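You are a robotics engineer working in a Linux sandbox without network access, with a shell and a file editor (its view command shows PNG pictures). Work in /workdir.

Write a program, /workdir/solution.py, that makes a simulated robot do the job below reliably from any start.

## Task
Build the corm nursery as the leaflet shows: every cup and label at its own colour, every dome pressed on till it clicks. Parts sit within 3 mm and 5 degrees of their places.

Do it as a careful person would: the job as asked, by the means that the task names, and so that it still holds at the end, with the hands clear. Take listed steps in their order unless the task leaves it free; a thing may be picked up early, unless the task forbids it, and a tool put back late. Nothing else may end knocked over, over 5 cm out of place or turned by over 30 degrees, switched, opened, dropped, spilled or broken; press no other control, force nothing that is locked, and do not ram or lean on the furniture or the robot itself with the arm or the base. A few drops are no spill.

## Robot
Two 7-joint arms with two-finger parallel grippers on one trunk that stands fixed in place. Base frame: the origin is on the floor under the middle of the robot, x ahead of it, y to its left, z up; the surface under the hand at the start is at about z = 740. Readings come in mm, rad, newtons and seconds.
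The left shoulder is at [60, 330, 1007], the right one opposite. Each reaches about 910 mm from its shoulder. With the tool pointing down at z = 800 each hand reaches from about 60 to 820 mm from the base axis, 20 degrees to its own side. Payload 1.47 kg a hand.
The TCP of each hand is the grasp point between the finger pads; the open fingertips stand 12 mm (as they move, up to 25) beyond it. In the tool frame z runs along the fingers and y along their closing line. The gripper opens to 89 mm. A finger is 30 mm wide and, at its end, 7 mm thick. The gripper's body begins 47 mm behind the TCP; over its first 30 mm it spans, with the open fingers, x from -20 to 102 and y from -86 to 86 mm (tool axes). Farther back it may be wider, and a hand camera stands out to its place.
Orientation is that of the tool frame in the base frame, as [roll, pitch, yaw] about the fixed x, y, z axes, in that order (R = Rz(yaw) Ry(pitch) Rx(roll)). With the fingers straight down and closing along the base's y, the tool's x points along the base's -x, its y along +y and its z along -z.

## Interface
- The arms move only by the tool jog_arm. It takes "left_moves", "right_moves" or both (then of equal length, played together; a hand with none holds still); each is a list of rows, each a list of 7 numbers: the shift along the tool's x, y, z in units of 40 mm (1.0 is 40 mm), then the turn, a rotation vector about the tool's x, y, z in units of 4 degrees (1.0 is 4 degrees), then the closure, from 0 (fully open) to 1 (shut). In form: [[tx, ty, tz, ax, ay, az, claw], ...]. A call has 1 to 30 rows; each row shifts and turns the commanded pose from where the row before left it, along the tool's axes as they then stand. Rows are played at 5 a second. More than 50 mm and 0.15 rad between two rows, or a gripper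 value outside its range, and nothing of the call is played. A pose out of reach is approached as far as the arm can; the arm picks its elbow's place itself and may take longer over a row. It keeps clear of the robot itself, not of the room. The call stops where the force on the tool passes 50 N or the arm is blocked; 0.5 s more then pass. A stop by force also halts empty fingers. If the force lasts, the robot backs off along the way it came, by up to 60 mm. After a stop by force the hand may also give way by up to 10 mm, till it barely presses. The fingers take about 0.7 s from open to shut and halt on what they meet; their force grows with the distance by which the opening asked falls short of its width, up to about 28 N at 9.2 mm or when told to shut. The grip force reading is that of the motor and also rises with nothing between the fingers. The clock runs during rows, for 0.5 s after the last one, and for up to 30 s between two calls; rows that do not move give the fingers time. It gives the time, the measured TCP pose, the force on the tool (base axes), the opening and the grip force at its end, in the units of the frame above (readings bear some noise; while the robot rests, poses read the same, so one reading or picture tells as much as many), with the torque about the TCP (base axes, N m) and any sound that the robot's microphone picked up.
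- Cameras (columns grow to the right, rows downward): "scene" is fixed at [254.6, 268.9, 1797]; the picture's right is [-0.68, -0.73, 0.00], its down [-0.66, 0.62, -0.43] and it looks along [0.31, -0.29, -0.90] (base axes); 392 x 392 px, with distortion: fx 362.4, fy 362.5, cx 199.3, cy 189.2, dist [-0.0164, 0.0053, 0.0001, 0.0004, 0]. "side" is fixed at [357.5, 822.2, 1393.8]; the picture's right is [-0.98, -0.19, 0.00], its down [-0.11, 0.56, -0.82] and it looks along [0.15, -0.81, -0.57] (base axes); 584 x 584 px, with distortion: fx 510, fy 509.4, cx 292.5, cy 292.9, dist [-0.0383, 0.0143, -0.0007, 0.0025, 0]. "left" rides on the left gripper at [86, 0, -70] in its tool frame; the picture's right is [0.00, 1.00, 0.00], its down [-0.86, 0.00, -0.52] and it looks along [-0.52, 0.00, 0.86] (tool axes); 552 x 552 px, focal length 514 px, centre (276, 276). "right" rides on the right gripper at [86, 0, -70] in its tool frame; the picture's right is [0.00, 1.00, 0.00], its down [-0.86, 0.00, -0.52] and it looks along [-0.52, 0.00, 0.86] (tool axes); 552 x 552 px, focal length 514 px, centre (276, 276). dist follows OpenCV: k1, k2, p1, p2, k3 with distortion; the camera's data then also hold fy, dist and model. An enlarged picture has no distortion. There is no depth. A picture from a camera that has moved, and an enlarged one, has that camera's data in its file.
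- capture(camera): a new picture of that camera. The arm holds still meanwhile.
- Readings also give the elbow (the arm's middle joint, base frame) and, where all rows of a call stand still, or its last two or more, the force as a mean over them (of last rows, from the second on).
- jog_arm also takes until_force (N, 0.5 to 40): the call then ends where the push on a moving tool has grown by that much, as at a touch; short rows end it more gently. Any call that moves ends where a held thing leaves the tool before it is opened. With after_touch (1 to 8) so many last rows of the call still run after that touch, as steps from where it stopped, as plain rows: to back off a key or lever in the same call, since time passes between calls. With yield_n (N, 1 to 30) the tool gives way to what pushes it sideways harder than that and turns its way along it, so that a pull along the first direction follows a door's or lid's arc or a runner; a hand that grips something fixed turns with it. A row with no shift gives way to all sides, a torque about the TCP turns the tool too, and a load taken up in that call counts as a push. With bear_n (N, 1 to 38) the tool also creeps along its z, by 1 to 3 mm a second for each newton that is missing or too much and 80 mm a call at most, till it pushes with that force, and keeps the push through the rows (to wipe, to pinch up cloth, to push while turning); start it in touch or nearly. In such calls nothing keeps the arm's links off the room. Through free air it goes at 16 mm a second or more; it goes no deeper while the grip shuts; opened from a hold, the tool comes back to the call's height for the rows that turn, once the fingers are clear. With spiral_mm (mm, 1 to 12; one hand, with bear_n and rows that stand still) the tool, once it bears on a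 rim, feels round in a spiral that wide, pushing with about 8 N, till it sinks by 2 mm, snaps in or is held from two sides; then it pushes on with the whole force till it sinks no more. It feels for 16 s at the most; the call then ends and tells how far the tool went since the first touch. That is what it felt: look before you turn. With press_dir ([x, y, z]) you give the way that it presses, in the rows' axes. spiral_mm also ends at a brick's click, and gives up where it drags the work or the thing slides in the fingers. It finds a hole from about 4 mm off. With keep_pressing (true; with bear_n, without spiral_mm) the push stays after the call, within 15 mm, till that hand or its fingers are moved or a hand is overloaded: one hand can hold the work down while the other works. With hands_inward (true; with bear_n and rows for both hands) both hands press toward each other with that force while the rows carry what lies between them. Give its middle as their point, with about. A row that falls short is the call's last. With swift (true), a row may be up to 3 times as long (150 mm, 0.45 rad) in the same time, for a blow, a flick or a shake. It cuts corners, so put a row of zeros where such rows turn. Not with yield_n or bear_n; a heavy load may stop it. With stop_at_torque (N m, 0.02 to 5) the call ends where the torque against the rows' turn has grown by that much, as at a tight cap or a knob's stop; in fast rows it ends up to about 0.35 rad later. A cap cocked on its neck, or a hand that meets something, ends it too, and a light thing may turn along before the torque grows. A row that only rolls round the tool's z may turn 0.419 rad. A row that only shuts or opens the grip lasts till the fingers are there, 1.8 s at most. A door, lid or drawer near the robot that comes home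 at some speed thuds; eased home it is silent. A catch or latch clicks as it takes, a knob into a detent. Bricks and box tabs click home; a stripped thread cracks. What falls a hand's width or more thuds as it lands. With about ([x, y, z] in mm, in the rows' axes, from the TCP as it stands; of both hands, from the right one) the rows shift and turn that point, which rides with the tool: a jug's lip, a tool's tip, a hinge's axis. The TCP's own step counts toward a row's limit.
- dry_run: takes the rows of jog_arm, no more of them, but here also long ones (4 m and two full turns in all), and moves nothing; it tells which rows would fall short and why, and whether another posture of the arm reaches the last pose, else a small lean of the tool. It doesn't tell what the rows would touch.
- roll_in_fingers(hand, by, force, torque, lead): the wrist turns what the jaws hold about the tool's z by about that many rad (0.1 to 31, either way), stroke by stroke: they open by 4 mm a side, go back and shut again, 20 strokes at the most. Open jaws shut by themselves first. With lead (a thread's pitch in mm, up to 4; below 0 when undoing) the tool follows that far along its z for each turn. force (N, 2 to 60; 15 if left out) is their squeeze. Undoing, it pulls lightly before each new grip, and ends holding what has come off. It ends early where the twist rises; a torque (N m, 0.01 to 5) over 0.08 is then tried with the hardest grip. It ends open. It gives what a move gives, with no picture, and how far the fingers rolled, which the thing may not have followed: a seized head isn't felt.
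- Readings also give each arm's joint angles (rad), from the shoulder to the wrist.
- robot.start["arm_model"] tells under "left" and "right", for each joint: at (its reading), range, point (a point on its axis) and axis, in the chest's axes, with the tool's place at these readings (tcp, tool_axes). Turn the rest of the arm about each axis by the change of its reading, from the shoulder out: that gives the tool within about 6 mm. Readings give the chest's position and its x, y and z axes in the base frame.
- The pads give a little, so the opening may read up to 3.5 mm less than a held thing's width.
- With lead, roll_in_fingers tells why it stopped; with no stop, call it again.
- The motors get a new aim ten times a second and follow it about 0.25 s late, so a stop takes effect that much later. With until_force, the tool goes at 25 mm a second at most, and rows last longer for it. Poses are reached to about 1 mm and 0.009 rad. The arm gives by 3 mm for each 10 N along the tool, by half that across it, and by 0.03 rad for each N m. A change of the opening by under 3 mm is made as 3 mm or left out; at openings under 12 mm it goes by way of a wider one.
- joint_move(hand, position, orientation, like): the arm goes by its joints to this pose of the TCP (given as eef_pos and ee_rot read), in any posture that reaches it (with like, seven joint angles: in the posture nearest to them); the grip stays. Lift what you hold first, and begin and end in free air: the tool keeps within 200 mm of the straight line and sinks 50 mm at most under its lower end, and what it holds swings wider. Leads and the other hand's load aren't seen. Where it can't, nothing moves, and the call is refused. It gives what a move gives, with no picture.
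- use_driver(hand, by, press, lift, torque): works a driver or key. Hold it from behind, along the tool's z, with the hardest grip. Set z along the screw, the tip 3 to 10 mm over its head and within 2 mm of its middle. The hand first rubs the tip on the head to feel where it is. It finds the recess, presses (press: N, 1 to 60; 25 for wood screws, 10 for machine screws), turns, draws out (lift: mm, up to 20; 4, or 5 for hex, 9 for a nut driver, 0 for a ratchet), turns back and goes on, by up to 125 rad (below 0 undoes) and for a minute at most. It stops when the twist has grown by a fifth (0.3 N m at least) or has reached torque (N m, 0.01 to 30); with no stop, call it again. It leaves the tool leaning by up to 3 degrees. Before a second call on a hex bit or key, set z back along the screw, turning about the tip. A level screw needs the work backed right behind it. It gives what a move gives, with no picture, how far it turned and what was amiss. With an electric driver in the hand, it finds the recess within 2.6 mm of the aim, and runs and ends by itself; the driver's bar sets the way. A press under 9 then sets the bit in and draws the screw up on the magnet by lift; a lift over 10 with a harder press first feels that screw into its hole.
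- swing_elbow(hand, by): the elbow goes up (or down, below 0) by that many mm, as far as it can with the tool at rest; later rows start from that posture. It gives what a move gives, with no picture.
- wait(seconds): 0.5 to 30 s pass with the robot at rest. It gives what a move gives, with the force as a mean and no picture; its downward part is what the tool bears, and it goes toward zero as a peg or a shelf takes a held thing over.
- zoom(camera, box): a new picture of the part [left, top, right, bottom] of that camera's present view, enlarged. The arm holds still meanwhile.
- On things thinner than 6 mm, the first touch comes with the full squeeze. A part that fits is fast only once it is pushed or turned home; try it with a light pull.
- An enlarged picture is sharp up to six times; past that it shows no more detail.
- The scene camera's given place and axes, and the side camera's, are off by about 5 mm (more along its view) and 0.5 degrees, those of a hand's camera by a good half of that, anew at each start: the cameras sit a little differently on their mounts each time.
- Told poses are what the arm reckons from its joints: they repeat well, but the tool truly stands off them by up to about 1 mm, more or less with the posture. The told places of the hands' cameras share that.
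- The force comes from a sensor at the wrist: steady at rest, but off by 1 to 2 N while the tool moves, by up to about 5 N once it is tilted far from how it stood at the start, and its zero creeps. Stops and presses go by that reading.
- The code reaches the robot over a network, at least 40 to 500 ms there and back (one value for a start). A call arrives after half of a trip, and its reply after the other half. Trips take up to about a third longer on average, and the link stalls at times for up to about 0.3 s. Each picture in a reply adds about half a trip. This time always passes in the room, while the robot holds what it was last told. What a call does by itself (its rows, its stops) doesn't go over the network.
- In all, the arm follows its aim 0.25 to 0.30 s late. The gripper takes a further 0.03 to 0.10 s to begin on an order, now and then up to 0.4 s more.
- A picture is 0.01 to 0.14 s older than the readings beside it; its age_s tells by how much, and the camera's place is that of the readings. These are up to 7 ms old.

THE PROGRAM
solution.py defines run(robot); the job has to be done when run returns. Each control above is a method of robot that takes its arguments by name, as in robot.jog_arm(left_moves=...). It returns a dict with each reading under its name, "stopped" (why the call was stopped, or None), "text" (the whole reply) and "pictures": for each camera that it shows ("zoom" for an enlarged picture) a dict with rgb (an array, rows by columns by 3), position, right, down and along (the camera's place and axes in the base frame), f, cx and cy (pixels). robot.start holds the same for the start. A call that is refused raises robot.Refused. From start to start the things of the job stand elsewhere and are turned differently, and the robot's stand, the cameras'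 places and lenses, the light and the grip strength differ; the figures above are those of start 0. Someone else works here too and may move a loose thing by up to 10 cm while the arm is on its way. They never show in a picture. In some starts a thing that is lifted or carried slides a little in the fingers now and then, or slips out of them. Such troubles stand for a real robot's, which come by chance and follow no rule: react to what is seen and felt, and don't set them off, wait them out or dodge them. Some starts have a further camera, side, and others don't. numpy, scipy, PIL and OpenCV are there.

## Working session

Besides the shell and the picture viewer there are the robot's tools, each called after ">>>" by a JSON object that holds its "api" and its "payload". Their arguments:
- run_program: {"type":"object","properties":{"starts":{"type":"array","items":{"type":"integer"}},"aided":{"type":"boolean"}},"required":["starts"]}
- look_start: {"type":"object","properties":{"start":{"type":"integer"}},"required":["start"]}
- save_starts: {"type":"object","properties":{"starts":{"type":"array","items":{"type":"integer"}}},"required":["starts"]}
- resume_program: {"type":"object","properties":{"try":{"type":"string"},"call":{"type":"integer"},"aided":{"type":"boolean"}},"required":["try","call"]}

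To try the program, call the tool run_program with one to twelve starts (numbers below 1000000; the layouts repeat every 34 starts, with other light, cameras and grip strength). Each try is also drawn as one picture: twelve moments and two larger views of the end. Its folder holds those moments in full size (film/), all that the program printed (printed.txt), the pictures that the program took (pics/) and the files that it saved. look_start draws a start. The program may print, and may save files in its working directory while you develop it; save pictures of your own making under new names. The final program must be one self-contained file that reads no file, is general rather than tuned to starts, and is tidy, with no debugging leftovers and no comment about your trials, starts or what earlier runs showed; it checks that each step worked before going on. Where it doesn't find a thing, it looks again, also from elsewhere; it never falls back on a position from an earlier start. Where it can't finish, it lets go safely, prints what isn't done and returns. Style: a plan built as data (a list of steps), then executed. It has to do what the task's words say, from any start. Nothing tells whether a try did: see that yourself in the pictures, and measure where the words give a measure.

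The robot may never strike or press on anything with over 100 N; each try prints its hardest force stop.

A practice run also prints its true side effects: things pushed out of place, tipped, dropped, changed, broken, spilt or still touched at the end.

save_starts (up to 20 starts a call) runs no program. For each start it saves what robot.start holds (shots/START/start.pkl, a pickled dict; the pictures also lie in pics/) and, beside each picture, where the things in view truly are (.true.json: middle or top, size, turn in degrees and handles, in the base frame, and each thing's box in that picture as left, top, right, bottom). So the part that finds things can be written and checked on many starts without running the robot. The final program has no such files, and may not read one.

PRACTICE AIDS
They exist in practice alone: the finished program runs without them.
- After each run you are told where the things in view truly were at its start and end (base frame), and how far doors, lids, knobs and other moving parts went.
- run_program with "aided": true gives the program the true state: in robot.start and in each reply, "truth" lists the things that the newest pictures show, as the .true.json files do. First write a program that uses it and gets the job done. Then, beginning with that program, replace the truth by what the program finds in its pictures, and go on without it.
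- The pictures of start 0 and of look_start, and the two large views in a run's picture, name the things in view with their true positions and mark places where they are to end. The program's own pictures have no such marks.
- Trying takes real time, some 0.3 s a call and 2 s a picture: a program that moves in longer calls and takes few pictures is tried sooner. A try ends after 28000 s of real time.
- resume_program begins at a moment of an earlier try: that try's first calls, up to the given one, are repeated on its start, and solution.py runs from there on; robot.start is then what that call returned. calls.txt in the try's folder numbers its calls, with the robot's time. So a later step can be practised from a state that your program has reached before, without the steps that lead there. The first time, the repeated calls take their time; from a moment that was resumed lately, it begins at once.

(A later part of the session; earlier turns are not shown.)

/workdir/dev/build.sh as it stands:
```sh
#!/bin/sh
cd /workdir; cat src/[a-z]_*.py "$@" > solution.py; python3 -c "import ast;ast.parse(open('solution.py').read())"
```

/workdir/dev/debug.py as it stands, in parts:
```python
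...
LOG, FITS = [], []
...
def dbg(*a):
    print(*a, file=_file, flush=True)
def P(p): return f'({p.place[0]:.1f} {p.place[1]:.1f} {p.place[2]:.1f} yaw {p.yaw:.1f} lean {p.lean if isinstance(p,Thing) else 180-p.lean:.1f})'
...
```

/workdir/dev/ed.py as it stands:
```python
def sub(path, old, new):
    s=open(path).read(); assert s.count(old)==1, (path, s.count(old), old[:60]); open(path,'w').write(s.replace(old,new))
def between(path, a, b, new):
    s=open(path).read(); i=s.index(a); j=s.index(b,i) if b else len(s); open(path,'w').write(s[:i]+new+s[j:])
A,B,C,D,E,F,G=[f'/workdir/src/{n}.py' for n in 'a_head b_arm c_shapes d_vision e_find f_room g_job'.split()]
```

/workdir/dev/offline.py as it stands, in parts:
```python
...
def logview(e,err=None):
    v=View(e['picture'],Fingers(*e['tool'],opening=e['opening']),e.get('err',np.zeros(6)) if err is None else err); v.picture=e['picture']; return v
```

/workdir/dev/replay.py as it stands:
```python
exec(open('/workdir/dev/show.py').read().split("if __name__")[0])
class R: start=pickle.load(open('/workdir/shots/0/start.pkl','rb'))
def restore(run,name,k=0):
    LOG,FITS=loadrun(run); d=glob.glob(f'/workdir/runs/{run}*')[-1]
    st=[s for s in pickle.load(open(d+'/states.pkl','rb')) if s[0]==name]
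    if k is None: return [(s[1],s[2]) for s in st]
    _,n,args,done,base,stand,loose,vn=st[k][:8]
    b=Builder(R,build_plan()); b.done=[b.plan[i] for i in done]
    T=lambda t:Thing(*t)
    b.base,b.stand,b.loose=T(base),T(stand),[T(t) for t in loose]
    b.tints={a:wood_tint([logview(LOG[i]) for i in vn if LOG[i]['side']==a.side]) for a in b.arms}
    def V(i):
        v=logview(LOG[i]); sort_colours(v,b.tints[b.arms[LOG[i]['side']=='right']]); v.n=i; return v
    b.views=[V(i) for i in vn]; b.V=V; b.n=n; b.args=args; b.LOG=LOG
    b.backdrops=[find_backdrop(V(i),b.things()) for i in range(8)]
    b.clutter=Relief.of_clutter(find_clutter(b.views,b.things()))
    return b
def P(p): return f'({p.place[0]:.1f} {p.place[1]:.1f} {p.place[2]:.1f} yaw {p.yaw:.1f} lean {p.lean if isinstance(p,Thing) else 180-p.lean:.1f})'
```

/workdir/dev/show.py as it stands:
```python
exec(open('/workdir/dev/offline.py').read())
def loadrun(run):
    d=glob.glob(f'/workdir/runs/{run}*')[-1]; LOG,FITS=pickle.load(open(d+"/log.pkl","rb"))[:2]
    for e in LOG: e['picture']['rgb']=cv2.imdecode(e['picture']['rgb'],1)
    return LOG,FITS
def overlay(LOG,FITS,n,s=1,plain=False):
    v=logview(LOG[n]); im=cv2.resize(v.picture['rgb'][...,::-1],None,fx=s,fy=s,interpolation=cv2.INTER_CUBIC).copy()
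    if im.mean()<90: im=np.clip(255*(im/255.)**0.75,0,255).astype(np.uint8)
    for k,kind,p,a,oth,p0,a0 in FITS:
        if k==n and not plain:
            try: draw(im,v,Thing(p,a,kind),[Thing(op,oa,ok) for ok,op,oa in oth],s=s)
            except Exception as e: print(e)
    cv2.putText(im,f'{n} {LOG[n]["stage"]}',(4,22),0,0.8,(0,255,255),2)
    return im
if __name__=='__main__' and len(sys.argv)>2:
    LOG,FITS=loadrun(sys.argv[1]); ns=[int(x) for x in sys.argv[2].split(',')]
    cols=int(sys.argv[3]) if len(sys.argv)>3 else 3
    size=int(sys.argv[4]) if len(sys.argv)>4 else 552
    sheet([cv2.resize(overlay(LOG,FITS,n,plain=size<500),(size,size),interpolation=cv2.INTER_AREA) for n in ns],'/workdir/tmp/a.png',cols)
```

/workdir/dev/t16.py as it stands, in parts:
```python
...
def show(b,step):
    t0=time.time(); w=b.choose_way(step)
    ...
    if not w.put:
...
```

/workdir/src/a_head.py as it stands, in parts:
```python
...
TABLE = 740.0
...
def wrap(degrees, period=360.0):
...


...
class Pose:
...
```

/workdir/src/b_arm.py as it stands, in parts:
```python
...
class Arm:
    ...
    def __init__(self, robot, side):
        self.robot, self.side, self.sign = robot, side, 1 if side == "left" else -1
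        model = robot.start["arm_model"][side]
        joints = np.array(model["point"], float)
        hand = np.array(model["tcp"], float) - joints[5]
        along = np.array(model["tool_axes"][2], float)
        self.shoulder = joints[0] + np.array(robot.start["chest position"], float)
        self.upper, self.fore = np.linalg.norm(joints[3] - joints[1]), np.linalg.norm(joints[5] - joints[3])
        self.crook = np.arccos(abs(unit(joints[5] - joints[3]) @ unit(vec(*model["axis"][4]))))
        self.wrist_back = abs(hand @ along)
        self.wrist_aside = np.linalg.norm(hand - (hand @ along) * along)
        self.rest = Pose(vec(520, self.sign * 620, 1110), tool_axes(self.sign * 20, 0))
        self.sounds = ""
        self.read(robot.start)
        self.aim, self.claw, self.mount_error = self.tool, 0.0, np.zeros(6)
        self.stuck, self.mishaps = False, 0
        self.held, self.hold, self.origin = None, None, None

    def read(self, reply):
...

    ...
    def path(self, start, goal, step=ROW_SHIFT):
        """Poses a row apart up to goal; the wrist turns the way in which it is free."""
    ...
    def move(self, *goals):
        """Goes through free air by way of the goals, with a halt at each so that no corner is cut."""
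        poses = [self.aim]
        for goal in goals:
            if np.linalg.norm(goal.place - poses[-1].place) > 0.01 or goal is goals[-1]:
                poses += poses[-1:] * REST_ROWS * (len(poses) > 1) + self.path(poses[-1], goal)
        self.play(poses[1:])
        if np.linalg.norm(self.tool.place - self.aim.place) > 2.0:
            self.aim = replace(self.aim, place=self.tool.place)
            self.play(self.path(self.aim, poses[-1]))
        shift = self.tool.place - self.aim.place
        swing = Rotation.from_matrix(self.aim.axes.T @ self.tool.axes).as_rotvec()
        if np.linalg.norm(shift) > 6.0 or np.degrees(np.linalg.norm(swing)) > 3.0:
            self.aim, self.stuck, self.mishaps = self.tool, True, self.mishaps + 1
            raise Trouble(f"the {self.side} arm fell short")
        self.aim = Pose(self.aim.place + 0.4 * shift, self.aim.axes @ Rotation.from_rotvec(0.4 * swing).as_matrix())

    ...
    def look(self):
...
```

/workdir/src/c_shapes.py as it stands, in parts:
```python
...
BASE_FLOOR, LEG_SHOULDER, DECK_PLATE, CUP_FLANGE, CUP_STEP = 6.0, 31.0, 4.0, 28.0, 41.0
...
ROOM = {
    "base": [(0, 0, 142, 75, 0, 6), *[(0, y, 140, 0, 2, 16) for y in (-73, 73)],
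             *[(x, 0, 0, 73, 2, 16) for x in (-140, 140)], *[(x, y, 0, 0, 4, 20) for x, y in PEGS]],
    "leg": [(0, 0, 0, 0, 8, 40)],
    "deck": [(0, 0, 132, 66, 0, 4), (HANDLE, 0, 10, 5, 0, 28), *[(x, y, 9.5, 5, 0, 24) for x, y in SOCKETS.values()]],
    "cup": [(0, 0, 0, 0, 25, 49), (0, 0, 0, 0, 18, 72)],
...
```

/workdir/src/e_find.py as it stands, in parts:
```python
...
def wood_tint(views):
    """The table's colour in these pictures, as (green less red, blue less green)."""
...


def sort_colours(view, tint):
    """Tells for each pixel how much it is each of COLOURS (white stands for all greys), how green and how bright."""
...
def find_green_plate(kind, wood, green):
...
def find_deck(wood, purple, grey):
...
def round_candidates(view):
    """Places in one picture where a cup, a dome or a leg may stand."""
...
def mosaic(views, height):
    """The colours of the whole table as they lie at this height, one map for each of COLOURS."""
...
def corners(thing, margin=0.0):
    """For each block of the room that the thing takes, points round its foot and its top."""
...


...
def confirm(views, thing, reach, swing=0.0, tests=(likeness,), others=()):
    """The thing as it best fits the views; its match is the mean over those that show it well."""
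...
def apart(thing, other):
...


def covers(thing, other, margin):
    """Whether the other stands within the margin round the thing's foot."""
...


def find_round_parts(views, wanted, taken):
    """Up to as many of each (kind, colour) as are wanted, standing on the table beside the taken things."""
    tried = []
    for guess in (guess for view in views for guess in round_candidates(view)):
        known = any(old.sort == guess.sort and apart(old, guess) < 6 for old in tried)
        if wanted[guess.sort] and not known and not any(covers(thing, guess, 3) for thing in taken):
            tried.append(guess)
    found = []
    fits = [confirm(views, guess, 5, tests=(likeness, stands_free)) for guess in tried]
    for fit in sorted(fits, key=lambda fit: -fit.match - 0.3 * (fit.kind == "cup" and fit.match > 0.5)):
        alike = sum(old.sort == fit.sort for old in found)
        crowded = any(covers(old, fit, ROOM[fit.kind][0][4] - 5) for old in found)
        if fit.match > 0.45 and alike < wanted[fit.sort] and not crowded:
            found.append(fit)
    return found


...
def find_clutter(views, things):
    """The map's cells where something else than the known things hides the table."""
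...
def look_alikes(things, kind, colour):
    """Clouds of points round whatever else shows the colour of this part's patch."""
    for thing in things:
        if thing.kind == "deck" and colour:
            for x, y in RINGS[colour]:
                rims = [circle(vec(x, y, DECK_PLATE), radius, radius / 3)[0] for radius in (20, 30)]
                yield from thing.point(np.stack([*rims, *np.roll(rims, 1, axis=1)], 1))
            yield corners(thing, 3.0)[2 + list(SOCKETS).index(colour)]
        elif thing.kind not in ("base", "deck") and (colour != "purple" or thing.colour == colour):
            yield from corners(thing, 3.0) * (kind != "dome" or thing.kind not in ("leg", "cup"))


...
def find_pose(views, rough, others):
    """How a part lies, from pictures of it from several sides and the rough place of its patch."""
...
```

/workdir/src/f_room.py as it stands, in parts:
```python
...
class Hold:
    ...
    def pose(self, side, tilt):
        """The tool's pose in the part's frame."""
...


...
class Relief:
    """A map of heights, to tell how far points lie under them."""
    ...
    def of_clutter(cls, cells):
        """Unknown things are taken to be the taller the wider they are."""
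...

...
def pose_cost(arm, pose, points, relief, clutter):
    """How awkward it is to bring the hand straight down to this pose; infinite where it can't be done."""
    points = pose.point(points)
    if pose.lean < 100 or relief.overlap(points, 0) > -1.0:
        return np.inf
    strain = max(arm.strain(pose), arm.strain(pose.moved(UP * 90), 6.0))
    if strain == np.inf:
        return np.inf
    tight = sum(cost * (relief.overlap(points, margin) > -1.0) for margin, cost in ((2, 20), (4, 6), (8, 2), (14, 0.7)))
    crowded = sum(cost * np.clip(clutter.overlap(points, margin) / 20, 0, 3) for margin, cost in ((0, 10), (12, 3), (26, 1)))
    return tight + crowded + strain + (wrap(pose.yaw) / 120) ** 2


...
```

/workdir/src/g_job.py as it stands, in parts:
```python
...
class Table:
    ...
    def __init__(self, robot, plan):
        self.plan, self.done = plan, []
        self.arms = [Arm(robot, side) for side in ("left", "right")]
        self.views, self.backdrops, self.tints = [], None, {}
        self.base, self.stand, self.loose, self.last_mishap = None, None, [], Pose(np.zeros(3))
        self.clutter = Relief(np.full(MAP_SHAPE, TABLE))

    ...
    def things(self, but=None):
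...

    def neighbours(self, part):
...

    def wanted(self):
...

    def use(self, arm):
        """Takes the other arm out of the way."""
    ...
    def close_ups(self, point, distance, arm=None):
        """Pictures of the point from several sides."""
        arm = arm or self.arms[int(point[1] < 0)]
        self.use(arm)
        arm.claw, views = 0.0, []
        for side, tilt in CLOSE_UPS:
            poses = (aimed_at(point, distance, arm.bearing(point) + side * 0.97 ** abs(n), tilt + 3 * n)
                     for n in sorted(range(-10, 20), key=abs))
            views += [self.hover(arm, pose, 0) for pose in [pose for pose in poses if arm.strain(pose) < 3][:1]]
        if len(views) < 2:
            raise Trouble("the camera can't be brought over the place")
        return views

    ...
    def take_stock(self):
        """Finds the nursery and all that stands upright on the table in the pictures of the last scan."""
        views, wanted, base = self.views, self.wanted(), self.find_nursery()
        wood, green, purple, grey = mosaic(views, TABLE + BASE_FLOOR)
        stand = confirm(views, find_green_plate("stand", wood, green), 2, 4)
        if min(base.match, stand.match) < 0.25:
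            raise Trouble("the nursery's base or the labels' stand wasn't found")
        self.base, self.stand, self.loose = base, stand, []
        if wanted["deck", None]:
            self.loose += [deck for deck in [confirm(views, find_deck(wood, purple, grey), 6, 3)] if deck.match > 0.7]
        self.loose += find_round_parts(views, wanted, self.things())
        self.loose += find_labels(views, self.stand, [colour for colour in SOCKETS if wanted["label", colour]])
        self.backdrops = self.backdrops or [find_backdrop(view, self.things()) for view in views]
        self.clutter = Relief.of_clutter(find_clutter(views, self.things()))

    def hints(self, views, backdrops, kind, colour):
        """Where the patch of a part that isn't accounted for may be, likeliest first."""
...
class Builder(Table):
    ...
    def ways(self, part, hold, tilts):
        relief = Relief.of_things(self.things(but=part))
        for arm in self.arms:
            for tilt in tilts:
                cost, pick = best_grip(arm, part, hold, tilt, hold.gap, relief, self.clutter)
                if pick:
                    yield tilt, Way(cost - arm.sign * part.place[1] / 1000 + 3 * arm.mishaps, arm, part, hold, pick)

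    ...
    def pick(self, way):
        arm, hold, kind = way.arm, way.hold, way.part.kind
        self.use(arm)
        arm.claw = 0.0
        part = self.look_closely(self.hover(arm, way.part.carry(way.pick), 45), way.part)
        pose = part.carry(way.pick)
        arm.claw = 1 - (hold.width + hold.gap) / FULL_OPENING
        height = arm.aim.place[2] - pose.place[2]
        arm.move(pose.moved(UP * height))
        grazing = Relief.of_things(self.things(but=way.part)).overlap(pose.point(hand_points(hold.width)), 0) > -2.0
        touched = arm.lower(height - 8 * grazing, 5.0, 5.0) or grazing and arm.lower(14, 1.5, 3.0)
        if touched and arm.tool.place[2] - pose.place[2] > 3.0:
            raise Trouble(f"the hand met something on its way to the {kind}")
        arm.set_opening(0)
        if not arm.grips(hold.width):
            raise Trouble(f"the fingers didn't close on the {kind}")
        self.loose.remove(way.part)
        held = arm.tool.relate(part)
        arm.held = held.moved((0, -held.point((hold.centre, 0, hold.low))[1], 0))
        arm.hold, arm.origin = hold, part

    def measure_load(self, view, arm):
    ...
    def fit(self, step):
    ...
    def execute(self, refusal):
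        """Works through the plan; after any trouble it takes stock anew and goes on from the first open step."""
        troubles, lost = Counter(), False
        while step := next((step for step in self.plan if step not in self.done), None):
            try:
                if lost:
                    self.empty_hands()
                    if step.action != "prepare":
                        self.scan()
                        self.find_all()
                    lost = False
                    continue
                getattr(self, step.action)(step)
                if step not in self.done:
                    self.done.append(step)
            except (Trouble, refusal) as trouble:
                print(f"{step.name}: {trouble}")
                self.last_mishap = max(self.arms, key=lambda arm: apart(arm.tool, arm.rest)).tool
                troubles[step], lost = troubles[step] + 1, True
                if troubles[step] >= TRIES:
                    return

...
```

```bash
cd /workdir && cat > tmp/e.py <<'EOF'
exec(open('/workdir/dev/ed.py').read())
sub(E,'''            yield from corners(thing, 3.0) * (kind != "dome" or thing.kind not in ("leg", "cup"))''','''            yield from corners(thing, 3.0) * ((kind, thing.kind) != ("dome", "cup"))''')
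EOF
python3 tmp/e.py; cat > dev/t22.py <<'EOF'
exec(open('/workdir/dev/t16.py').read().split("if __name__")[0])
for run in ('020_start53','020_start54'): print(restore(run,'search',None)[:4])
for run,k,vs in (('020_start53',1,(76,77)),('020_start54',0,None),('020_start54',1,None),('020_start54',2,(99,100,102,103,105))):
    b=restore(run,'search',k); H=b.hints(b.views,b.backdrops,*b.args)
    print(run,k,b.args,[(h.place.round().tolist(),round(h.match,2)) for h in H[:4]])
    t0=time.time(); views=[b.V(i) for i in vs or range(b.n,b.n+4)]
    N=[h for h in b.hints(views,[1-v.free for v in views],*b.args) if apart(h,H[0])<40]; print('   near',N and N[0].place)
    f=find_pose(views,(N or H)[0],b.neighbours(H[0])); print('  ',P(f),round(f.match,2),round(time.time()-t0))
    b.loose.append(f); b.clutter=Relief.of_clutter(find_clutter(b.views,b.things())); t0=time.time()
    show(b,next(s for s in b.plan if s not in b.done and s.kind=='dome'))
EOF
python3 dev/t22.py; grep "^base" runs/020_start54/dbg.txt | head -3
```

```text
[(48, ['cup', 'white']), (83, ['dome', None]), (111, ['dome', None]), (127, ['dome', None])]
[(45, ['dome', None]), (87, ['dome', None]), (107, ['dome', None]), (123, ['dome', None])]
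020_start53 1 ['dome', None] [([706.0, -280.0, 760.0], 0.71), ([534.0, -522.0, 760.0], 0.3), ([492.0, 170.0, 805.0], 0.15), ([556.0, 194.0, 841.0], 0.13)]
   near [ 706. -280.  760.]
   (705.1 -264.5 782.1 yaw 100.4 lean 131.0) 0.64 4
  right cost 52.9 (705.1 -264.5 782.1 yaw 100.4 lean 131.0) pick (702.3 -286.7 779.2 yaw -79.6 lean 49.2) DETOUR rel 90 3 18 0.0 3
   put 236 ('(680.8 -355.3 772.6 yaw -99.6 lean 65.0)', '(680.0 -360.0 750.6 yaw -132.1 lean 25.0)') 3
020_start54 0 ['dome', None] [([742.0, -360.0, 760.0], 0.54), ([532.0, -570.0, 760.0], 0.31), ([624.0, -504.0, 760.0], 0.28), ([726.0, -96.0, 766.0], 0.27)]
   near [ 740. -358.  760.]
   (741.0 -358.9 740.7 yaw 151.6 lean 0.0) 0.67 24
  right cost -0.2 (741.0 -358.9 740.7 yaw 151.6 lean 0.0) pick (741.0 -358.9 809.7 yaw 1.6 lean 0.0) direct 1
020_start54 1 ['dome', None] [([742.0, -362.0, 760.0], 0.54), ([532.0, -570.0, 760.0], 0.3), ([624.0, -504.0, 760.0], 0.28), ([176.0, -508.0, 760.0], 0.22)]
   near [ 740. -360.  760.]
   (741.5 -359.8 740.4 yaw 89.1 lean 0.0) 0.72 23
  right cost -0.2 (741.5 -359.8 740.4 yaw 89.1 lean 0.0) pick (741.5 -359.8 809.4 yaw -0.9 lean 0.0) direct 1
020_start54 2 ['dome', None] [([568.0, -174.0, 763.0], 0.85), ([532.0, -568.0, 760.0], 0.3), ([624.0, -504.0, 760.0], 0.29), ([176.0, -508.0, 760.0], 0.26)]
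   near [ 568. -176.  769.]
   (579.1 -177.6 788.3 yaw -9.5 lean 144.0) 0.54 9
  right cost 84.1 (579.1 -177.6 788.3 yaw -9.5 lean 144.0) pick (580.3 -173.7 794.4 yaw 116.1 lean 30.6) DETOUR rel 160 12 18 0.0 3
   put 163 ('(664.0 -100.5 794.8 yaw 36.1 lean 30.6)', '(660.0 -100.0 788.6 yaw -89.5 lean 144.0)') 7
base 534,-7 0.83; stand 486,380 0.85; deck 724,20 0.89; cupp 700,208 0.84; cupw 444,196 0.81; cupp 712,285 0.80; cupp 525,280 0.79; cupw 618,298 0.74; cupw 798,262 0.72; leg 448,-252 0.77; leg 660,-408 0.70; leg 394,-133 0.69; leg 733,-283 0.63; dome 526,-206 0.56; dome 517,-317 0.54; dome 637,-294 0.53; dome 741,-360 0.53; dome 611,-208 0.50; dome 701,-208 0.50; labelw 457,374 0.95; labelp 515,387 0.64
base 534,-5 0.64; stand 486,380 0.82; deck 725,-42 0.89; cupp 525,280 0.84; cupp 700,208 0.82; cupw 444,195 0.78; cupp 712,285 0.78; cupw 618,298 0.77; cupw 797,262 0.74; dome 526,-206 0.60; dome 517,-317 0.58; dome 637,-294 0.56; dome 701,-208 0.51; dome 612,-209 0.47; labelw 457,374 0.96; labelp 515,386 0.66
base 535,-7 0.89; stand 486,380 0.82; dome 526,-206 0.56; dome 516,-317 0.56; dome 637,-293 0.55; dome 701,-207 0.52; dome 612,-208 0.47; labelw 457,374 0.96; labelp 516,387 0.68
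```

```bash
cd /workdir && cat > dev/t23.py <<'EOF'
exec(open('/workdir/dev/show.py').read().split("if __name__")[0])
import os
seen=set()
for d in sorted(glob.glob('/workdir/runs/0[12]*'))[::-1]:
    s=d.split('start')[-1]
    if s in seen: continue
    try: LOG,FITS=loadrun(os.path.basename(d))
    except Exception: continue
    seen.add(s)
    err={e['side']:e['err'] for e in LOG}
    views=[logview(e,err[e['side']]) for e in LOG[:8]]
    for part in (views[:4],views[4:]):
        t=wood_tint(part)
        for v in part: sort_colours(v,t)
    wood, green, purple, grey = mosaic(views, TABLE + BASE_FLOOR)
    taken=[confirm(views, find_green_plate("stand", wood, green), 2, 4),confirm(views, find_green_plate("base", wood, green), 5, 3),confirm(views, find_deck(wood, purple, grey), 6, 3)]
    tried=[]
    for guess in (guess for view in views for guess in round_candidates(view)):
        known = any(old.sort == guess.sort and apart(old, guess) < 6 for old in tried)
        if not known and not any(covers(thing, guess, 3) for thing in taken): tried.append(guess)
    fits = sorted([confirm(views, guess, 5, tests=(likeness, stands_free)) for guess in tried],key=lambda f:-f.match-0.3*(f.kind=='cup' and f.match>0.5))
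    found=[]
    for f in fits:
        if not any(covers(old, f, ROOM[f.kind][0][4] - 5) for old in found): found.append(f)
    out=''
    for sort,n in ((('leg',None),4),(('dome',None),6),(('cup','white'),3),(('cup','purple'),3)):
        m=[f.match for f in found if f.sort==sort]+[0]*7
        out+=f' {sort[0]} {m[n-1]:.2f}|{m[n]:.2f}'
    print(os.path.basename(d),out,flush=True)
EOF
python3 dev/t23.py
```

```text
020_start55  leg 0.66|0.06 dome 0.52|0.00 cup 0.74|0.01 cup 0.64|0.00
020_start54  leg 0.63|0.14 dome 0.50|0.00 cup 0.72|0.05 cup 0.79|0.00
020_start53  leg 0.66|0.18 dome 0.52|0.00 cup 0.72|0.10 cup 0.77|0.00
020_start52  leg 0.63|0.04 dome 0.56|0.00 cup 0.77|0.10 cup 0.77|0.00
019_start51  leg 0.55|0.03 dome 0.52|0.00 cup 0.60|0.05 cup 0.79|0.00
019_start49  leg 0.61|0.13 dome 0.47|0.00 cup 0.78|0.05 cup 0.79|0.00
019_start45  leg 0.62|0.07 dome 0.52|0.00 cup 0.78|0.09 cup 0.75|0.00
019_start44  leg 0.73|0.29 dome 0.57|0.00 cup 0.78|0.07 cup 0.82|0.00
017_start43  leg 0.68|0.10 dome 0.50|0.00 cup 0.70|0.03 cup 0.78|0.00
016_start48  leg 0.56|0.08 dome 0.46|0.00 cup 0.71|0.03 cup 0.78|0.00
016_start47  leg 0.64|0.22 dome 0.41|0.00 cup 0.75|0.04 cup 0.74|0.00
016_start46  leg 0.68|0.02 dome 0.59|0.00 cup 0.80|0.09 cup 0.80|0.00
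015_start8  leg 0.59|0.04 dome 0.55|0.00 cup 0.80|0.04 cup 0.74|0.00
015_start42  leg 0.55|0.00 dome 0.56|0.00 cup 0.82|0.08 cup 0.80|0.00
015_start41  leg 0.48|0.19 dome 0.53|0.00 cup 0.78|0.15 cup 0.79|0.00
```

```bash
cd /workdir && cat > tmp/e.py <<'EOF'
exec(open('/workdir/dev/ed.py').read())
sub(E,'if fit.match > 0.45 and alike < wanted[fit.sort] and not crowded:','if fit.match > (0.3 if fit.kind == "dome" else 0.42) and alike < wanted[fit.sort] and not crowded:')
sub(B,'self.stuck, self.mishaps = False, 0','self.stuck, self.shortfalls, self.snags = False, 0, []')
sub(B,'self.aim, self.stuck, self.mishaps = self.tool, True, self.mishaps + 1','self.aim, self.stuck, self.shortfalls = self.tool, True, self.shortfalls + 1')
sub(G,'3 * arm.mishaps','3 * arm.shortfalls')
sub(F,'''    return tight + crowded + strain + (wrap(pose.yaw) / 120) ** 2''','''    snagged = sum(6 * (apart(pose, snag) < 30 and np.trace(pose.axes.T @ snag.axes) > 2.8) for snag in arm.snags)
    return tight + crowded + snagged + strain + (wrap(pose.yaw) / 120) ** 2''')
sub(G,'''        self.base, self.stand, self.loose, self.last_mishap = None, None, [], Pose(np.zeros(3))
''','''        self.base, self.stand, self.loose = None, None, []
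        self.doubted, self.last_mishap = None, Pose(np.zeros(3))
''')
sub(G,'''        self.backdrops = self.backdrops or''','''        if self.doubted:
            self.loose = [part for part in self.loose if part.sort != self.doubted.sort or apart(part, self.doubted) > 6]
        self.backdrops = self.backdrops or''')
sub(G,'''        self.use(arm)
        arm.claw = 0.0
        part = self.look_closely''','''        self.use(arm)
        arm.claw, self.doubted = 0.0, way.part
        part = self.look_closely''')
sub(G,'''        arm.hold, arm.origin = hold, part
''','''        arm.hold, arm.origin, self.doubted = hold, part, None
''')
sub(G,'''                self.last_mishap = max(self.arms, key=lambda arm: apart(arm.tool, arm.rest)).tool
''','''                arm = max(self.arms, key=lambda arm: apart(arm.tool, arm.rest))
                arm.snags.append(arm.tool)
                self.last_mishap = arm.tool
''')
EOF
python3 tmp/e.py; dev/build.sh dev/debug.py dev/drops.py; n=$(grep -n "left the tool" runs/020_start52/dbg.txt | head -1 | cut -d: -f1); tail -n +$n runs/020_start52/dbg.txt | grep -v "^    t[0-9]* 3r\|^  look.*1[01][0-9][0-9]\.[0-9] yaw\|fit v[0-9]*+ \(cup\|deck\)" | cut -c1-190 | head -60
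```

```text
    t318 17r  (263.3 16.4 838.1 yaw 7.6 lean 8.3) off [ 13.2 -14.5  24.3] F [-0.5, -0.1, 0.4] op 0.0 ['stopped in row 12 (right hand): the held thing left the tool; the commanded pose is now
!! put: the right arm was stopped: stopped in row 12 (right hand): the held thing left the tool; the commanded pose is now the measured one
empty_hands 
scan 
take_stock 
base 405,6 0.62; stand 633,454 0.75; deck 707,45 0.91; cupp 771,347 0.82; cupp 570,179 0.80; cupp 418,382 0.78; cupw 457,243 0.77; cupw 372,258 0.77; cupw 686,240 0.77; leg 325,-179 0.71; do
inspect 
  look 44 left (364.4 43.8 998.8 yaw -43.4 lean 36.0) q[0.4 -0.6 0.4 2.7 0.6 0.4 -0.4]
  look 46 left (466.6 -52.5 988.7 yaw -43.3 lean 0.1) q[-1.6 -0.5 2.1 1.6 0.4 1.3 -0.3]
    fit v43+ base (403.8 5.2 740.0 yaw 10.2 lean 0.0) d [-0.2 -0.5  0. ] r [ 0.  -0.  -0.2] m 0.63
    fit v43+ leg (293.9 -69.5 745.3 yaw 10.2 lean 0.3) d [-0.4 -0.  -0.7] r [-0.2  0.3  0. ] m 0.64
search ['leg']
   hints [(298, -26, 753, 0.65), (534, -508, 747, 0.38), (490, -454, 747, 0.22)]
posture left [-1.6 -0.4 2.2 1.5 0.4 1.4 -0.2] -> [-0.6 0.3 0.0 1.3 0.0 1.6 -0.2] True None
  look 47 right (302.8 -28.4 883.9 yaw -23.1 lean 11.7) q[1.4 -0.2 -0.4 2.5 -0.4 0.8 1.7]
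  look 48 right (288.5 -36.9 883.5 yaw 51.9 lean 21.0) q[1.5 -0.5 -0.7 2.8 -0.7 0.5 0.5]
  look 49 right (294.6 -21.7 883.8 yaw 126.6 lean 11.9) q[2.2 -0.7 -1.3 2.5 -0.6 0.9 -0.9]
posture right [2.1 -0.8 -1.0 2.2 -0.5 1.3 -0.9] -> [0.9 -0.2 0.0 2.1 0.0 1.2 0.0] True None
  look 50 right (318.7 -0.6 880.3 yaw 52.3 lean 0.2) q[0.9 -0.0 0.0 2.4 -0.0 0.8 -0.0]
   hints [(170, -70, 747, 0.81), (176, 30, 747, 0.78), (170, 0, 777, 0.75)]
   pose from [302. -26. 768.] 6s
    fit v47+ leg (301.9 -25.3 745.5 yaw -5.3 lean 0.0) d [ -0.1   0.7 -22.5] r [ 0.   0.  -5.3] m 0.69
choose_way ['leg 2 on its peg']
  right cost 5.6 (301.9 -25.3 745.5 yaw -5.3 lean 0.0) pick (301.7 -27.5 785.3 yaw 84.7 lean 8.0) direct
pick 
  look 51 right (301.4 -27.6 830.9 yaw 84.7 lean 8.1) q[0.9 -0.1 -0.0 2.6 0.2 0.5 -0.7]
    fit v51 leg (302.4 -25.4 745.5 yaw -5.3 lean 0.0) d [-0.1  0.4 -0. ] r [0. 0. 0.] m 0.82
    t459 10r unti5.0 (301.9 -27.5 784.7 yaw 84.7 lean 8.1) off [ 0.1  0.1 -0.8] F [-1.0, 0.1, -0.4] op 33.7 
put 
  look 52 right (250.7 37.1 812.7 yaw 0.5 lean 7.8) q[0.9 0.1 0.3 2.5 -0.3 0.5 1.3]
    fit v52 leg (252.1 37.4 773.0 yaw -89.4 lean 0.4) d [-0.6 -0.2  0.3] r [0.  0.1 0. ] m 0.81
    fit v52 leg (251.3 37.4 771.2 yaw -89.4 lean 1.3) d [-0.4 -0.1 -0.2] r [-0.  -0.8  0. ] m 0.76
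    fit v52 base (401.8 3.8 740.0 yaw 10.2 lean 0.0) d [-0.4 -0.   0. ] r [ 0. -0.  0.] m 0.86
    fit v52 peg (273.8 35.5 746.0 yaw 10.2 lean 0.0) d [-0.2 -0.   0. ] r [-0. -0.  0.] m 0.88
    t467 2r unti5.0 (272.2 35.2 805.5 yaw 0.6 lean 7.8) off [-0.   0.  -0.2] F [-1.2, -0.1, -0.1] op 15.9 
    t470 14r unti4.0 (272.5 35.6 796.4 yaw 0.6 lean 8.0) off [-0.1  0.  18. ] F [-1.2, -0.1, 0.0] op 15.9 ['touch']
    t473 10r bear10 (272.2 35.9 784.8 yaw 0.6 lean 8.3) off [ -0.3   0.3 -11.6] F [-4.2, -6.3, 14.5] op 15.9 
  look 53 right (272.1 35.3 830.8 yaw 0.6 lean 8.0) q[0.8 0.0 0.2 2.5 -0.2 0.6 1.3]
    fit v53 leg (273.4 38.8 745.6 yaw 10.2 lean 0.5) d [ 0.2  1.3 -0.4] r [0.5 0.2 0. ] m 0.76
    DOES NOT HOLD
empty_hands 
scan 
take_stock 
base 405,6 0.63; stand 632,454 0.77; deck 706,43 0.93; cupp 770,347 0.86; cupw 686,241 0.79; cupp 418,382 0.79; cupp 571,180 0.79; cupw 458,242 0.78; cupw 372,258 0.77; leg 361,-140 0.75; le
inspect 
  look 63 left (363.2 44.2 998.6 yaw -43.5 lean 35.9) q[0.4 -0.6 0.4 2.7 0.5 0.4 -0.4]
  look 65 left (466.0 -51.9 989.0 yaw -43.3 lean 0.3) q[-1.6 -0.5 2.2 1.6 0.4 1.3 -0.3]
    fit v62+ base (403.3 5.9 740.0 yaw 9.2 lean 0.0) d [-0.3 -0.2  0. ] r [ 0.  -0.  -0.1] m 0.58
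    fit v62+ leg (292.3 -66.4 745.4 yaw 9.2 lean 0.2) d [-0.2 -0.3 -0.6] r [ 0.1  0.2 -0. ] m 0.64
    fit v62+ leg (274.9 40.4 746.0 yaw 9.2 lean 0.2) d [-0.3 -0.4  0. ] r [-0.1  0.2 -0. ] m 0.67
choose_way ['leg 3 on its peg']
  left cost 3.9 (325.8 -179.3 740.0 yaw 0.0 lean 0.0) pick (320.4 -178.3 781.6 yaw -10.0 lean 20.0) direct
pick 
posture left [-1.6 -0.4 2.2 1.5 0.4 1.4 -0.2] -> [1.2 0.2 0.0 1.7 -0.3 1.1 1.2] True None
  look 66 left (321.4 -177.6 826.7 yaw -9.8 lean 19.9) q[1.2 0.4 -0.1 2.0 -0.5 0.6 1.4]
    fit v66 leg (325.8 -178.4 740.0 yaw 0.0 lean 0.0) d [-0.1 -0.2 -0. ] r [ 0. -0. -0.] m 0.88
    t584 10r unti5.0 (321.5 -177.1 782.1 yaw -10.0 lean 20.2) off [1.  0.4 0.5] F [0.0, 0.5, 0.4] op 34.4 
put 
  look 67 left (505.4 -36.1 816.8 yaw 19.5 lean 20.0) q[1.0 0.5 -0.2 1.9 -0.4 0.6 1.4]
    fit v67 leg (508.9 -34.1 774.6 yaw 29.4 lean 0.3) d [-0.3 -0.7 -0.1] r [-0.2  0.3 -0. ] m 0.83
```

>>> {"api": "run_program", "payload": {"starts": [52,53,54,55]}}

```text
start 52: the program ran to its end; ended at 1505 s after 780 calls; force stops 0; side effects: none; picture: runs/021_start52/film.png
truly, at the start (base frame, mm): nursery base middle [403.0, 4.0, 750.0], turned -170.0 degrees; deck leg middle [326.0, -179.0, 760.0], turned -44.0 degrees; deck leg middle [729.0, -353.0, 760.0], turned -129.0 degrees; deck leg middle [407.0, -220.0, 760.0], turned -45.0 degrees; deck leg middle [405.0, -134.0, 760.0], turned -169.0 degrees; cup deck middle [706.0, 43.0, 754.0], turned -96.0 degrees; white corm cup middle [372.0, 255.0, 776.0], turned 91.0 degrees; white corm cup middle [455.0, 241.0, 776.0], turned 32.0 degrees; white corm cup middle [686.0, 238.0, 776.0], turned 156.0 degrees; white name label middle [603.0, 449.0, 787.0], turned -83.0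 degrees; purple corm cup middle [418.0, 380.0, 776.0], turned 147.0 degrees; purple corm cup middle [571.0, 177.0, 776.0], turned 18.0 degrees; purple corm cup middle [771.0, 345.0, 776.0], turned -60.0 degrees; purple name label middle [662.0, 457.0, 787.0], turned -83.0 degrees; clear dome middle [512.0, -161.0, 767.0], turned 54.0 degrees; clear dome middle [604.0, -155.0, 767.0], turned 94.0 degrees
truly, at the end (base frame, mm): nursery base middle [403.0, 4.0, 750.0], turned -170.0 degrees; deck leg middle [532.0, -27.0, 766.0], turned -23.0 degrees; deck leg middle [275.0, 36.0, 766.0], turned -99.0 degrees; deck leg middle [294.0, -70.0, 766.0], turned -35.0 degrees; deck leg middle [513.0, 79.0, 766.0], turned -138.0 degrees; cup deck middle [404.0, 6.0, 791.0], turned -170.0 degrees; white corm cup middle [309.0, 25.0, 789.0], turned 62.0 degrees; white corm cup middle [379.0, 38.0, 789.0], turned -175.0 degrees; white corm cup middle [447.0, 50.0, 789.0], turned 175.0 degrees; white name label middle [559.0, 439.0, 746.0], turned -80.0 degrees; purple corm cup middle [391.0, -33.0, 789.0], turned -163.0 degrees; purple corm cup middle [461.0, -20.0, 789.0], turned 67.0 degrees; purple corm cup middle [323.0, -46.0, 789.0], turned -9.0 degrees; purple name label middle [663.0, 458.0, 787.0], turned -82.0 degrees; clear dome middle [323.0, -46.0, 822.0], turned 64.0 degrees; clear dome middle [391.0, -33.0, 822.0], turned 102.0 degrees
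leg 3 on its peg: the left arm was stopped: stopped in row 5 (left hand): the held thing left the tool; the commanded pose is now the measured one
white cup 2 in its ring: test drop
purple cup 1 in its ring: test drop
dome on purple cup 1: test drop
white label in its socket: test drop
white label in its socket: the left arm fell short
white label in its socket: the left arm fell short
white label in its socket: the left arm fell short
white label in its socket: the left arm fell short
white label in its socket: the left arm fell short
white label in its socket: the left arm fell short
white label in its socket: the left arm fell short
while clearing the hands: the left arm fell short
Not done: white label in its socket; purple label in its socket; look over the finished nursery

start 53: the program ran to its end; ended at 3615 s after 1669 calls; force stops 0; side effects: none; picture: runs/021_start53/film.png
truly, at the start (base frame, mm): nursery base middle [451.0, 111.0, 750.0], turned 179.0 degrees; deck leg middle [436.0, -6.0, 760.0], turned -44.0 degrees; deck leg middle [543.0, -13.0, 760.0], turned 179.0 degrees; deck leg middle [562.0, -298.0, 760.0], turned 70.0 degrees; deck leg middle [293.0, -136.0, 760.0], turned -135.0 degrees; cup deck middle [722.0, 50.0, 754.0], turned -90.0 degrees; white corm cup middle [468.0, 255.0, 776.0], turned 102.0 degrees; white corm cup middle [605.0, 337.0, 776.0], turned 130.0 degrees; white corm cup middle [706.0, 277.0, 776.0], turned 136.0 degrees; white name label middle [439.0, 455.0, 787.0], turned -114.0 degrees; purple corm cup middle [449.0, 343.0, 776.0], turned -180.0 degrees; purple corm cup middle [575.0, 244.0, 776.0], turned -164.0 degrees; purple corm cup middle [621.0, 423.0, 776.0], turned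 -125.0 degrees; purple name label middle [494.0, 431.0, 787.0], turned -114.0 degrees; clear dome middle [509.0, -102.0, 767.0], turned 56.0 degrees; clear dome middle [595.0, -61.0, 767.0], turned 172.0 degrees
truly, at the end (base frame, mm): nursery base middle [451.0, 111.0, 750.0], turned 179.0 degrees; deck leg middle [571.0, 56.0, 766.0], turned -35.0 degrees; deck leg middle [330.0, 59.0, 766.0], turned -164.0 degrees; deck leg middle [331.0, 167.0, 766.0], turned 128.0 degrees; deck leg middle [573.0, 164.0, 766.0], turned -96.0 degrees; cup deck middle [452.0, 112.0, 791.0], turned 179.0 degrees; white corm cup middle [363.0, 150.0, 789.0], turned -55.0 degrees; white corm cup middle [433.0, 149.0, 789.0], turned 100.0 degrees; white corm cup middle [503.0, 148.0, 789.0], turned 145.0 degrees; white name label middle [439.0, 455.0, 787.0], turned -114.0 degrees; purple corm cup middle [432.0, 77.0, 789.0], turned -141.0 degrees; purple corm cup middle [502.0, 76.0, 789.0], turned 155.0 degrees; purple corm cup middle [362.0, 78.0, 789.0], turned 69.0 degrees; purple name label middle [494.0, 431.0, 787.0], turned -114.0 degrees; clear dome middle [363.0, 150.0, 822.0], turned 65.0 degrees; clear dome middle [432.0, 77.0, 822.0], turned 180.0 degrees
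white cup 3 in its ring: test drop
purple cup 1 in its ring: test drop
purple cup 3 in its ring: test drop
dome on white cup 1: test drop
dome on white cup 1: the dome isn't where it was
dome on white cup 1: the fingers didn't close on the dome
dome on purple cup 1: test drop
dome on purple cup 1: the dome had to be laid down another way round
dome on purple cup 1: the dome isn't where it was
dome on purple cup 2: the fingers didn't close on the dome
dome on purple cup 2: test drop
dome on purple cup 3: test drop
dome on purple cup 3: a deck wasn't found
deck on the legs: the nursery's base or the labels' stand wasn't found
deck on the legs: the nursery's base or the labels' stand wasn't found
deck on the legs: the nursery's base or the labels' stand wasn't found
deck on the legs: the nursery's base or the labels' stand wasn't found
deck on the legs: the nursery's base or the labels' stand wasn't found
deck on the legs: the nursery's base or the labels' stand wasn't found
deck on the legs: the nursery's base or the labels' stand wasn't found
deck on the legs: the nursery's base or the labels' stand wasn't found
Not done: deck on the legs; white cup 1 in its ring; white cup 2 in its ring; white cup 3 in its ring; purple cup 1 in its ring; purple cup 2 in its ring; purple cup 3 in its ring; dome on white cup 1; dome on white cup 2; dome on white cup 3; dome on purple cup 1; dome on purple cup 2; dome on purple cup 3; white label in its socket; purple label in its socket; look over the finished nursery

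start 54: the program ran to its end; ended at 2149 s after 976 calls; force stops 0; side effects: none; picture: runs/021_start54/film.png
truly, at the start (base frame, mm): nursery base middle [534.0, -6.0, 750.0], turned -94.0 degrees; deck leg middle [447.0, -251.0, 760.0], turned 52.0 degrees; deck leg middle [394.0, -131.0, 760.0], turned 6.0 degrees; deck leg middle [660.0, -407.0, 760.0], turned 173.0 degrees; deck leg middle [734.0, -282.0, 760.0], turned 75.0 degrees; cup deck middle [723.0, 21.0, 754.0], turned -89.0 degrees; white corm cup middle [443.0, 196.0, 776.0], turned 56.0 degrees; white corm cup middle [618.0, 299.0, 776.0], turned 107.0 degrees; white corm cup middle [797.0, 263.0, 776.0], turned 69.0 degrees; white name label middle [456.0, 374.0, 787.0], turned -77.0 degrees; purple corm cup middle [525.0, 281.0, 776.0], turned 169.0 degrees; purple corm cup middle [700.0, 210.0, 776.0], turned -164.0 degrees; purple corm cup middle [712.0, 286.0, 776.0], turned -90.0 degrees; purple name label middle [515.0, 387.0, 787.0], turned -77.0 degrees; clear dome middle [526.0, -205.0, 767.0], turned 96.0 degrees; clear dome middle [611.0, -208.0, 767.0], turned 85.0 degrees
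truly, at the end (base frame, mm): nursery base middle [534.0, -6.0, 750.0], turned -94.0 degrees; deck leg middle [580.0, -130.0, 766.0], turned 58.0 degrees; deck leg middle [472.0, -123.0, 766.0], turned 12.0 degrees; deck leg middle [596.0, 111.0, 766.0], turned -176.0 degrees; deck leg middle [488.0, 118.0, 766.0], turned 96.0 degrees; cup deck middle [535.0, -7.0, 791.0], turned -94.0 degrees; white corm cup middle [498.0, -25.0, 789.0], turned 92.0 degrees; white corm cup middle [502.0, 45.0, 789.0], turned 43.0 degrees; white corm cup middle [493.0, -95.0, 789.0], turned -15.0 degrees; white name label middle [456.0, 374.0, 787.0], turned -77.0 degrees; purple corm cup middle [565.0, -100.0, 789.0], turned 125.0 degrees; purple corm cup middle [570.0, -30.0, 789.0], turned 151.0 degrees; purple corm cup middle [575.0, 41.0, 789.0], turned -84.0 degrees; purple name label middle [515.0, 387.0, 787.0], turned -77.0 degrees; clear dome middle [526.0, -205.0, 767.0], turned 96.0 degrees; clear dome middle [611.0, -208.0, 767.0], turned 85.0 degrees
leg 2 on its peg: test drop
leg 3 on its peg: test drop
deck on the legs: test drop
deck on the legs: the nursery isn't where it was
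dome on white cup 1: test drop
dome on white cup 1: the hand met something on its way to the dome
dome on white cup 1: the hand met something on its way to the dome
dome on white cup 1: the dome isn't where it was
dome on white cup 1: the hand met something on its way to the dome
dome on white cup 1: the hand met something on its way to the dome
dome on white cup 1: the dome isn't where it was
dome on white cup 1: the hand met something on its way to the dome
Not done: dome on white cup 1; dome on white cup 2; dome on white cup 3; dome on purple cup 1; dome on purple cup 2; dome on purple cup 3; white label in its socket; purple label in its socket; look over the finished nursery

start 55: the program ran to its end; ended at 6536 s after 2225 calls; force stops 0; side effects: none; picture: runs/021_start55/film.png
truly, at the start (base frame, mm): nursery base middle [552.0, 6.0, 750.0], turned -91.0 degrees; deck leg middle [427.0, -355.0, 760.0], turned 35.0 degrees; deck leg middle [649.0, -378.0, 760.0], turned -50.0 degrees; deck leg middle [718.0, -242.0, 760.0], turned -28.0 degrees; deck leg middle [677.0, -297.0, 760.0], turned -121.0 degrees; cup deck middle [722.0, 0.0, 754.0], turned -90.0 degrees; white corm cup middle [396.0, 48.0, 776.0], turned -146.0 degrees; white corm cup middle [596.0, 304.0, 776.0], turned 126.0 degrees; white corm cup middle [696.0, 194.0, 776.0], turned 107.0 degrees; white name label middle [443.0, 352.0, 787.0], turned -75.0 degrees; purple corm cup middle [408.0, 247.0, 776.0], turned -174.0 degrees; purple corm cup middle [597.0, 211.0, 776.0], turned -113.0 degrees; purple corm cup middle [687.0, 340.0, 776.0], turned -101.0 degrees; purple name label middle [501.0, 368.0, 787.0], turned -75.0 degrees; clear dome middle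 [348.0, -85.0, 767.0], turned 172.0 degrees; clear dome middle [545.0, -193.0, 767.0], turned -8.0 degrees
truly, at the end (base frame, mm): nursery base middle [553.0, 6.0, 750.0], turned -91.0 degrees; deck leg middle [500.0, 128.0, 766.0], turned 82.0 degrees; deck leg middle [497.0, -114.0, 766.0], turned -71.0 degrees; deck leg middle [608.0, 126.0, 766.0], turned -104.0 degrees; deck leg middle [605.0, -115.0, 766.0], turned -101.0 degrees; cup deck middle [553.0, 7.0, 791.0], turned -91.0 degrees; white corm cup middle [516.0, -12.0, 789.0], turned -57.0 degrees; white corm cup middle [254.0, 154.0, 765.0], turned -21.0 degrees; white corm cup middle [419.0, -118.0, 765.0], turned -52.0 degrees; white name label middle [443.0, 352.0, 787.0], turned -75.0 degrees; purple corm cup middle [588.0, -84.0, 789.0], turned 146.0 degrees; purple corm cup middle [588.0, -14.0, 789.0], turned -167.0 degrees; purple corm cup middle [589.0, 56.0, 789.0], turned -147.0 degrees; purple name label middle [501.0, 368.0, 787.0], turned -75.0 degrees; clear dome middle [588.0, -14.0, 822.0], turned 162.0 degrees; clear dome middle [589.0, 56.0, 822.0], turned -93.0 degrees
white cup 2 in its ring: test drop
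dome on purple cup 3: test drop
dome on purple cup 3: a dome wasn't found
white cup 1 in its ring: a dome wasn't found
white cup 1 in its ring: a dome wasn't found
white cup 1 in its ring: a dome wasn't found
white cup 1 in its ring: a dome wasn't found
white cup 1 in its ring: a dome wasn't found
white cup 1 in its ring: a dome wasn't found
white cup 1 in its ring: a dome wasn't found
white cup 1 in its ring: a dome wasn't found
Not done: white cup 1 in its ring; white cup 3 in its ring; dome on white cup 1; dome on white cup 2; dome on white cup 3; dome on purple cup 3; white label in its socket; purple label in its socket; look over the finished nursery
```

```bash
cd /workdir && cat > dev/after.sh <<'EOF'
#!/bin/sh
# run pattern nth lines
f=$(ls -d /workdir/runs/$1*|tail -1)/dbg.txt; n=$(grep -n "$2" $f | sed -n "$3p" | cut -d: -f1)
tail -n +$n $f | grep -v "^    t[0-9]* 3r.*1[01][0-9][0-9]\.[0-9] yaw\|^  look.*\(1[01][0-9]\|9[89]\)[0-9]\.[0-9] yaw\|^empty_hands\|^scan\|^take_stock" | grep -v "${5:-fit v[0-9]*+ \(cup\|deck\)}" | sed 's/ off \[[^]]*\]//; s/ q\[.*//' | cut -c1-170 | head -$4
EOF
chmod +x dev/after.sh; dev/after.sh 021_start55 "DROP dome" 1 50 "zzzz"
```

```text
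DROP dome at (567.7 -78.6 864.6 yaw 9.0 lean 0.2)
    t937 3r  (567.4 -78.6 934.4 yaw -10.9 lean 0.1) F [0.9, -1.2, 0.5] op 0.0 
!! put: test drop
    t938 3r  (567.4 -78.6 934.4 yaw -10.9 lean 0.1) F [0.9, -1.1, 0.4] op 7.9 
base 553,7 0.79; stand 473,360 0.80; labelw 443,353 0.65; labelp 502,368 0.57
inspect 
    fit v94+ deck (553.1 6.6 777.0 yaw -90.8 lean 0.0) d [-0.3 -0.3  0. ] r [-0.  -0.   0.1] m 0.78
    fit v94+ deck (553.1 6.6 777.1 yaw -90.8 lean 0.2) d [-0.  -0.   0.1] r [-0.  -0.2  0. ] m 0.77
    fit v94+ cup (519.5 54.4 752.0 yaw -90.8 lean 0.7) d [-0.3 -0.6 -1. ] r [ 0.2 -0.6 -0. ] m 0.25
    DOES NOT HOLD
    fit v94+ cup (516.8 -12.6 752.6 yaw -90.8 lean 0.3) d [-0.   0.3 -0.4] r [-0.2 -0.3 -0. ] m 0.68
    fit v94+ cup (518.1 -82.1 752.0 yaw -90.8 lean 0.2) d [ 0.2  0.2 -1. ] r [ 0.1  0.1 -0. ] m 0.23
    DOES NOT HOLD
    fit v94+ cup (590.0 55.4 752.2 yaw -90.8 lean 0.9) d [ 0.3  0.3 -0.8] r [-0.5 -0.8  0. ] m 0.43
    fit v94+ cup (588.1 -13.9 752.2 yaw -90.8 lean 0.3) d [ 0.3 -0.  -0.8] r [ 0.3  0.1 -0. ] m 0.44
    fit v94+ cup (588.5 -83.9 752.7 yaw -90.8 lean 0.4) d [-0.  -0.  -0.3] r [-0.4 -0.2 -0. ] m 0.61
    fit v94+ dome (515.7 54.7 794.3 yaw -90.8 lean 1.6) d [-0.  -1.1  0.3] r [-0.9 -1.3 -0. ] m 0.18
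    DOES NOT HOLD
    fit v94+ dome (518.8 -14.7 793.1 yaw -90.8 lean 2.0) d [ 0.   0.3 -0.9] r [ 1.3  1.6 -0. ] m 0.29
    DOES NOT HOLD
    fit v94+ dome (515.8 -84.8 793.4 yaw -90.8 lean 1.0) d [ 0.6  0.1 -0.6] r [ 1.   0.3 -0. ] m 0.20
    DOES NOT HOLD
    fit v94+ dome (589.5 55.6 794.1 yaw -90.8 lean 0.3) d [0.4 0.2 0.1] r [-0.2 -0.2 -0. ] m 0.74
    fit v94+ dome (588.1 -14.2 794.3 yaw -90.8 lean 0.1) d [-0.  -0.3  0.3] r [-0.   0.1  0. ] m 0.77
  look 98 left (517.5 53.9 904.6 yaw -105.8 lean 12.2)
  look 99 left (492.4 71.2 900.5 yaw -30.9 lean 26.9)
  look 100 left (520.3 59.1 904.4 yaw 44.2 lean 12.1)
  look 101 left (541.9 42.7 901.9 yaw -30.6 lean 0.2)
    fit v98+ cup (521.1 54.5 753.0 yaw -90.8 lean 2.0) d [ 1.4 -0.6  0. ] r [-0.7 -1.9  0. ] m 0.21
    DOES NOT HOLD
  look 102 right (518.4 -85.7 904.3 yaw -46.5 lean 12.2)
  look 103 right (491.1 -96.7 901.5 yaw 28.4 lean 27.0)
  look 104 right (515.2 -80.4 904.3 yaw 103.4 lean 11.8)
  look 105 right (540.8 -69.5 901.0 yaw 28.7 lean 0.3)
    fit v102+ cup (518.2 -83.8 752.0 yaw -90.8 lean 1.2) d [ 0.3 -0.1 -1. ] r [-1.  -0.5 -0. ] m 0.19
    DOES NOT HOLD
  look 106 left (518.1 55.1 946.3 yaw -105.8 lean 11.9)
  look 107 left (487.7 75.0 940.3 yaw -30.9 lean 30.5)
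  look 108 left (520.0 58.6 946.1 yaw 44.2 lean 12.0)
  look 109 left (542.1 42.9 941.7 yaw -30.6 lean 0.2)
    fit v106+ dome (519.7 55.6 794.7 yaw -90.8 lean 2.8) d [ 0.6 -0.8  0.7] r [-0.7 -2.8 -0. ] m 0.17
    DOES NOT HOLD
  look 110 right (519.1 -15.2 945.5 yaw -40.0 lean 11.9)
  look 111 right (488.0 -32.9 940.3 yaw 34.9 lean 30.1)
  look 112 right (515.3 -10.3 945.3 yaw 109.6 lean 12.1)
  look 113 right (539.4 3.1 942.4 yaw 34.6 lean 0.4)
    fit v110+ dome (515.6 -12.5 793.9 yaw -90.8 lean 0.5) d [ 0.1  0.4 -0.1] r [ 0.3  0.4 -0. ] m 0.29
    DOES NOT HOLD
  look 114 right (517.9 -85.1 945.3 yaw -46.4 lean 12.0)
  look 115 right (485.0 -99.6 940.1 yaw 28.3 lean 30.1)
```

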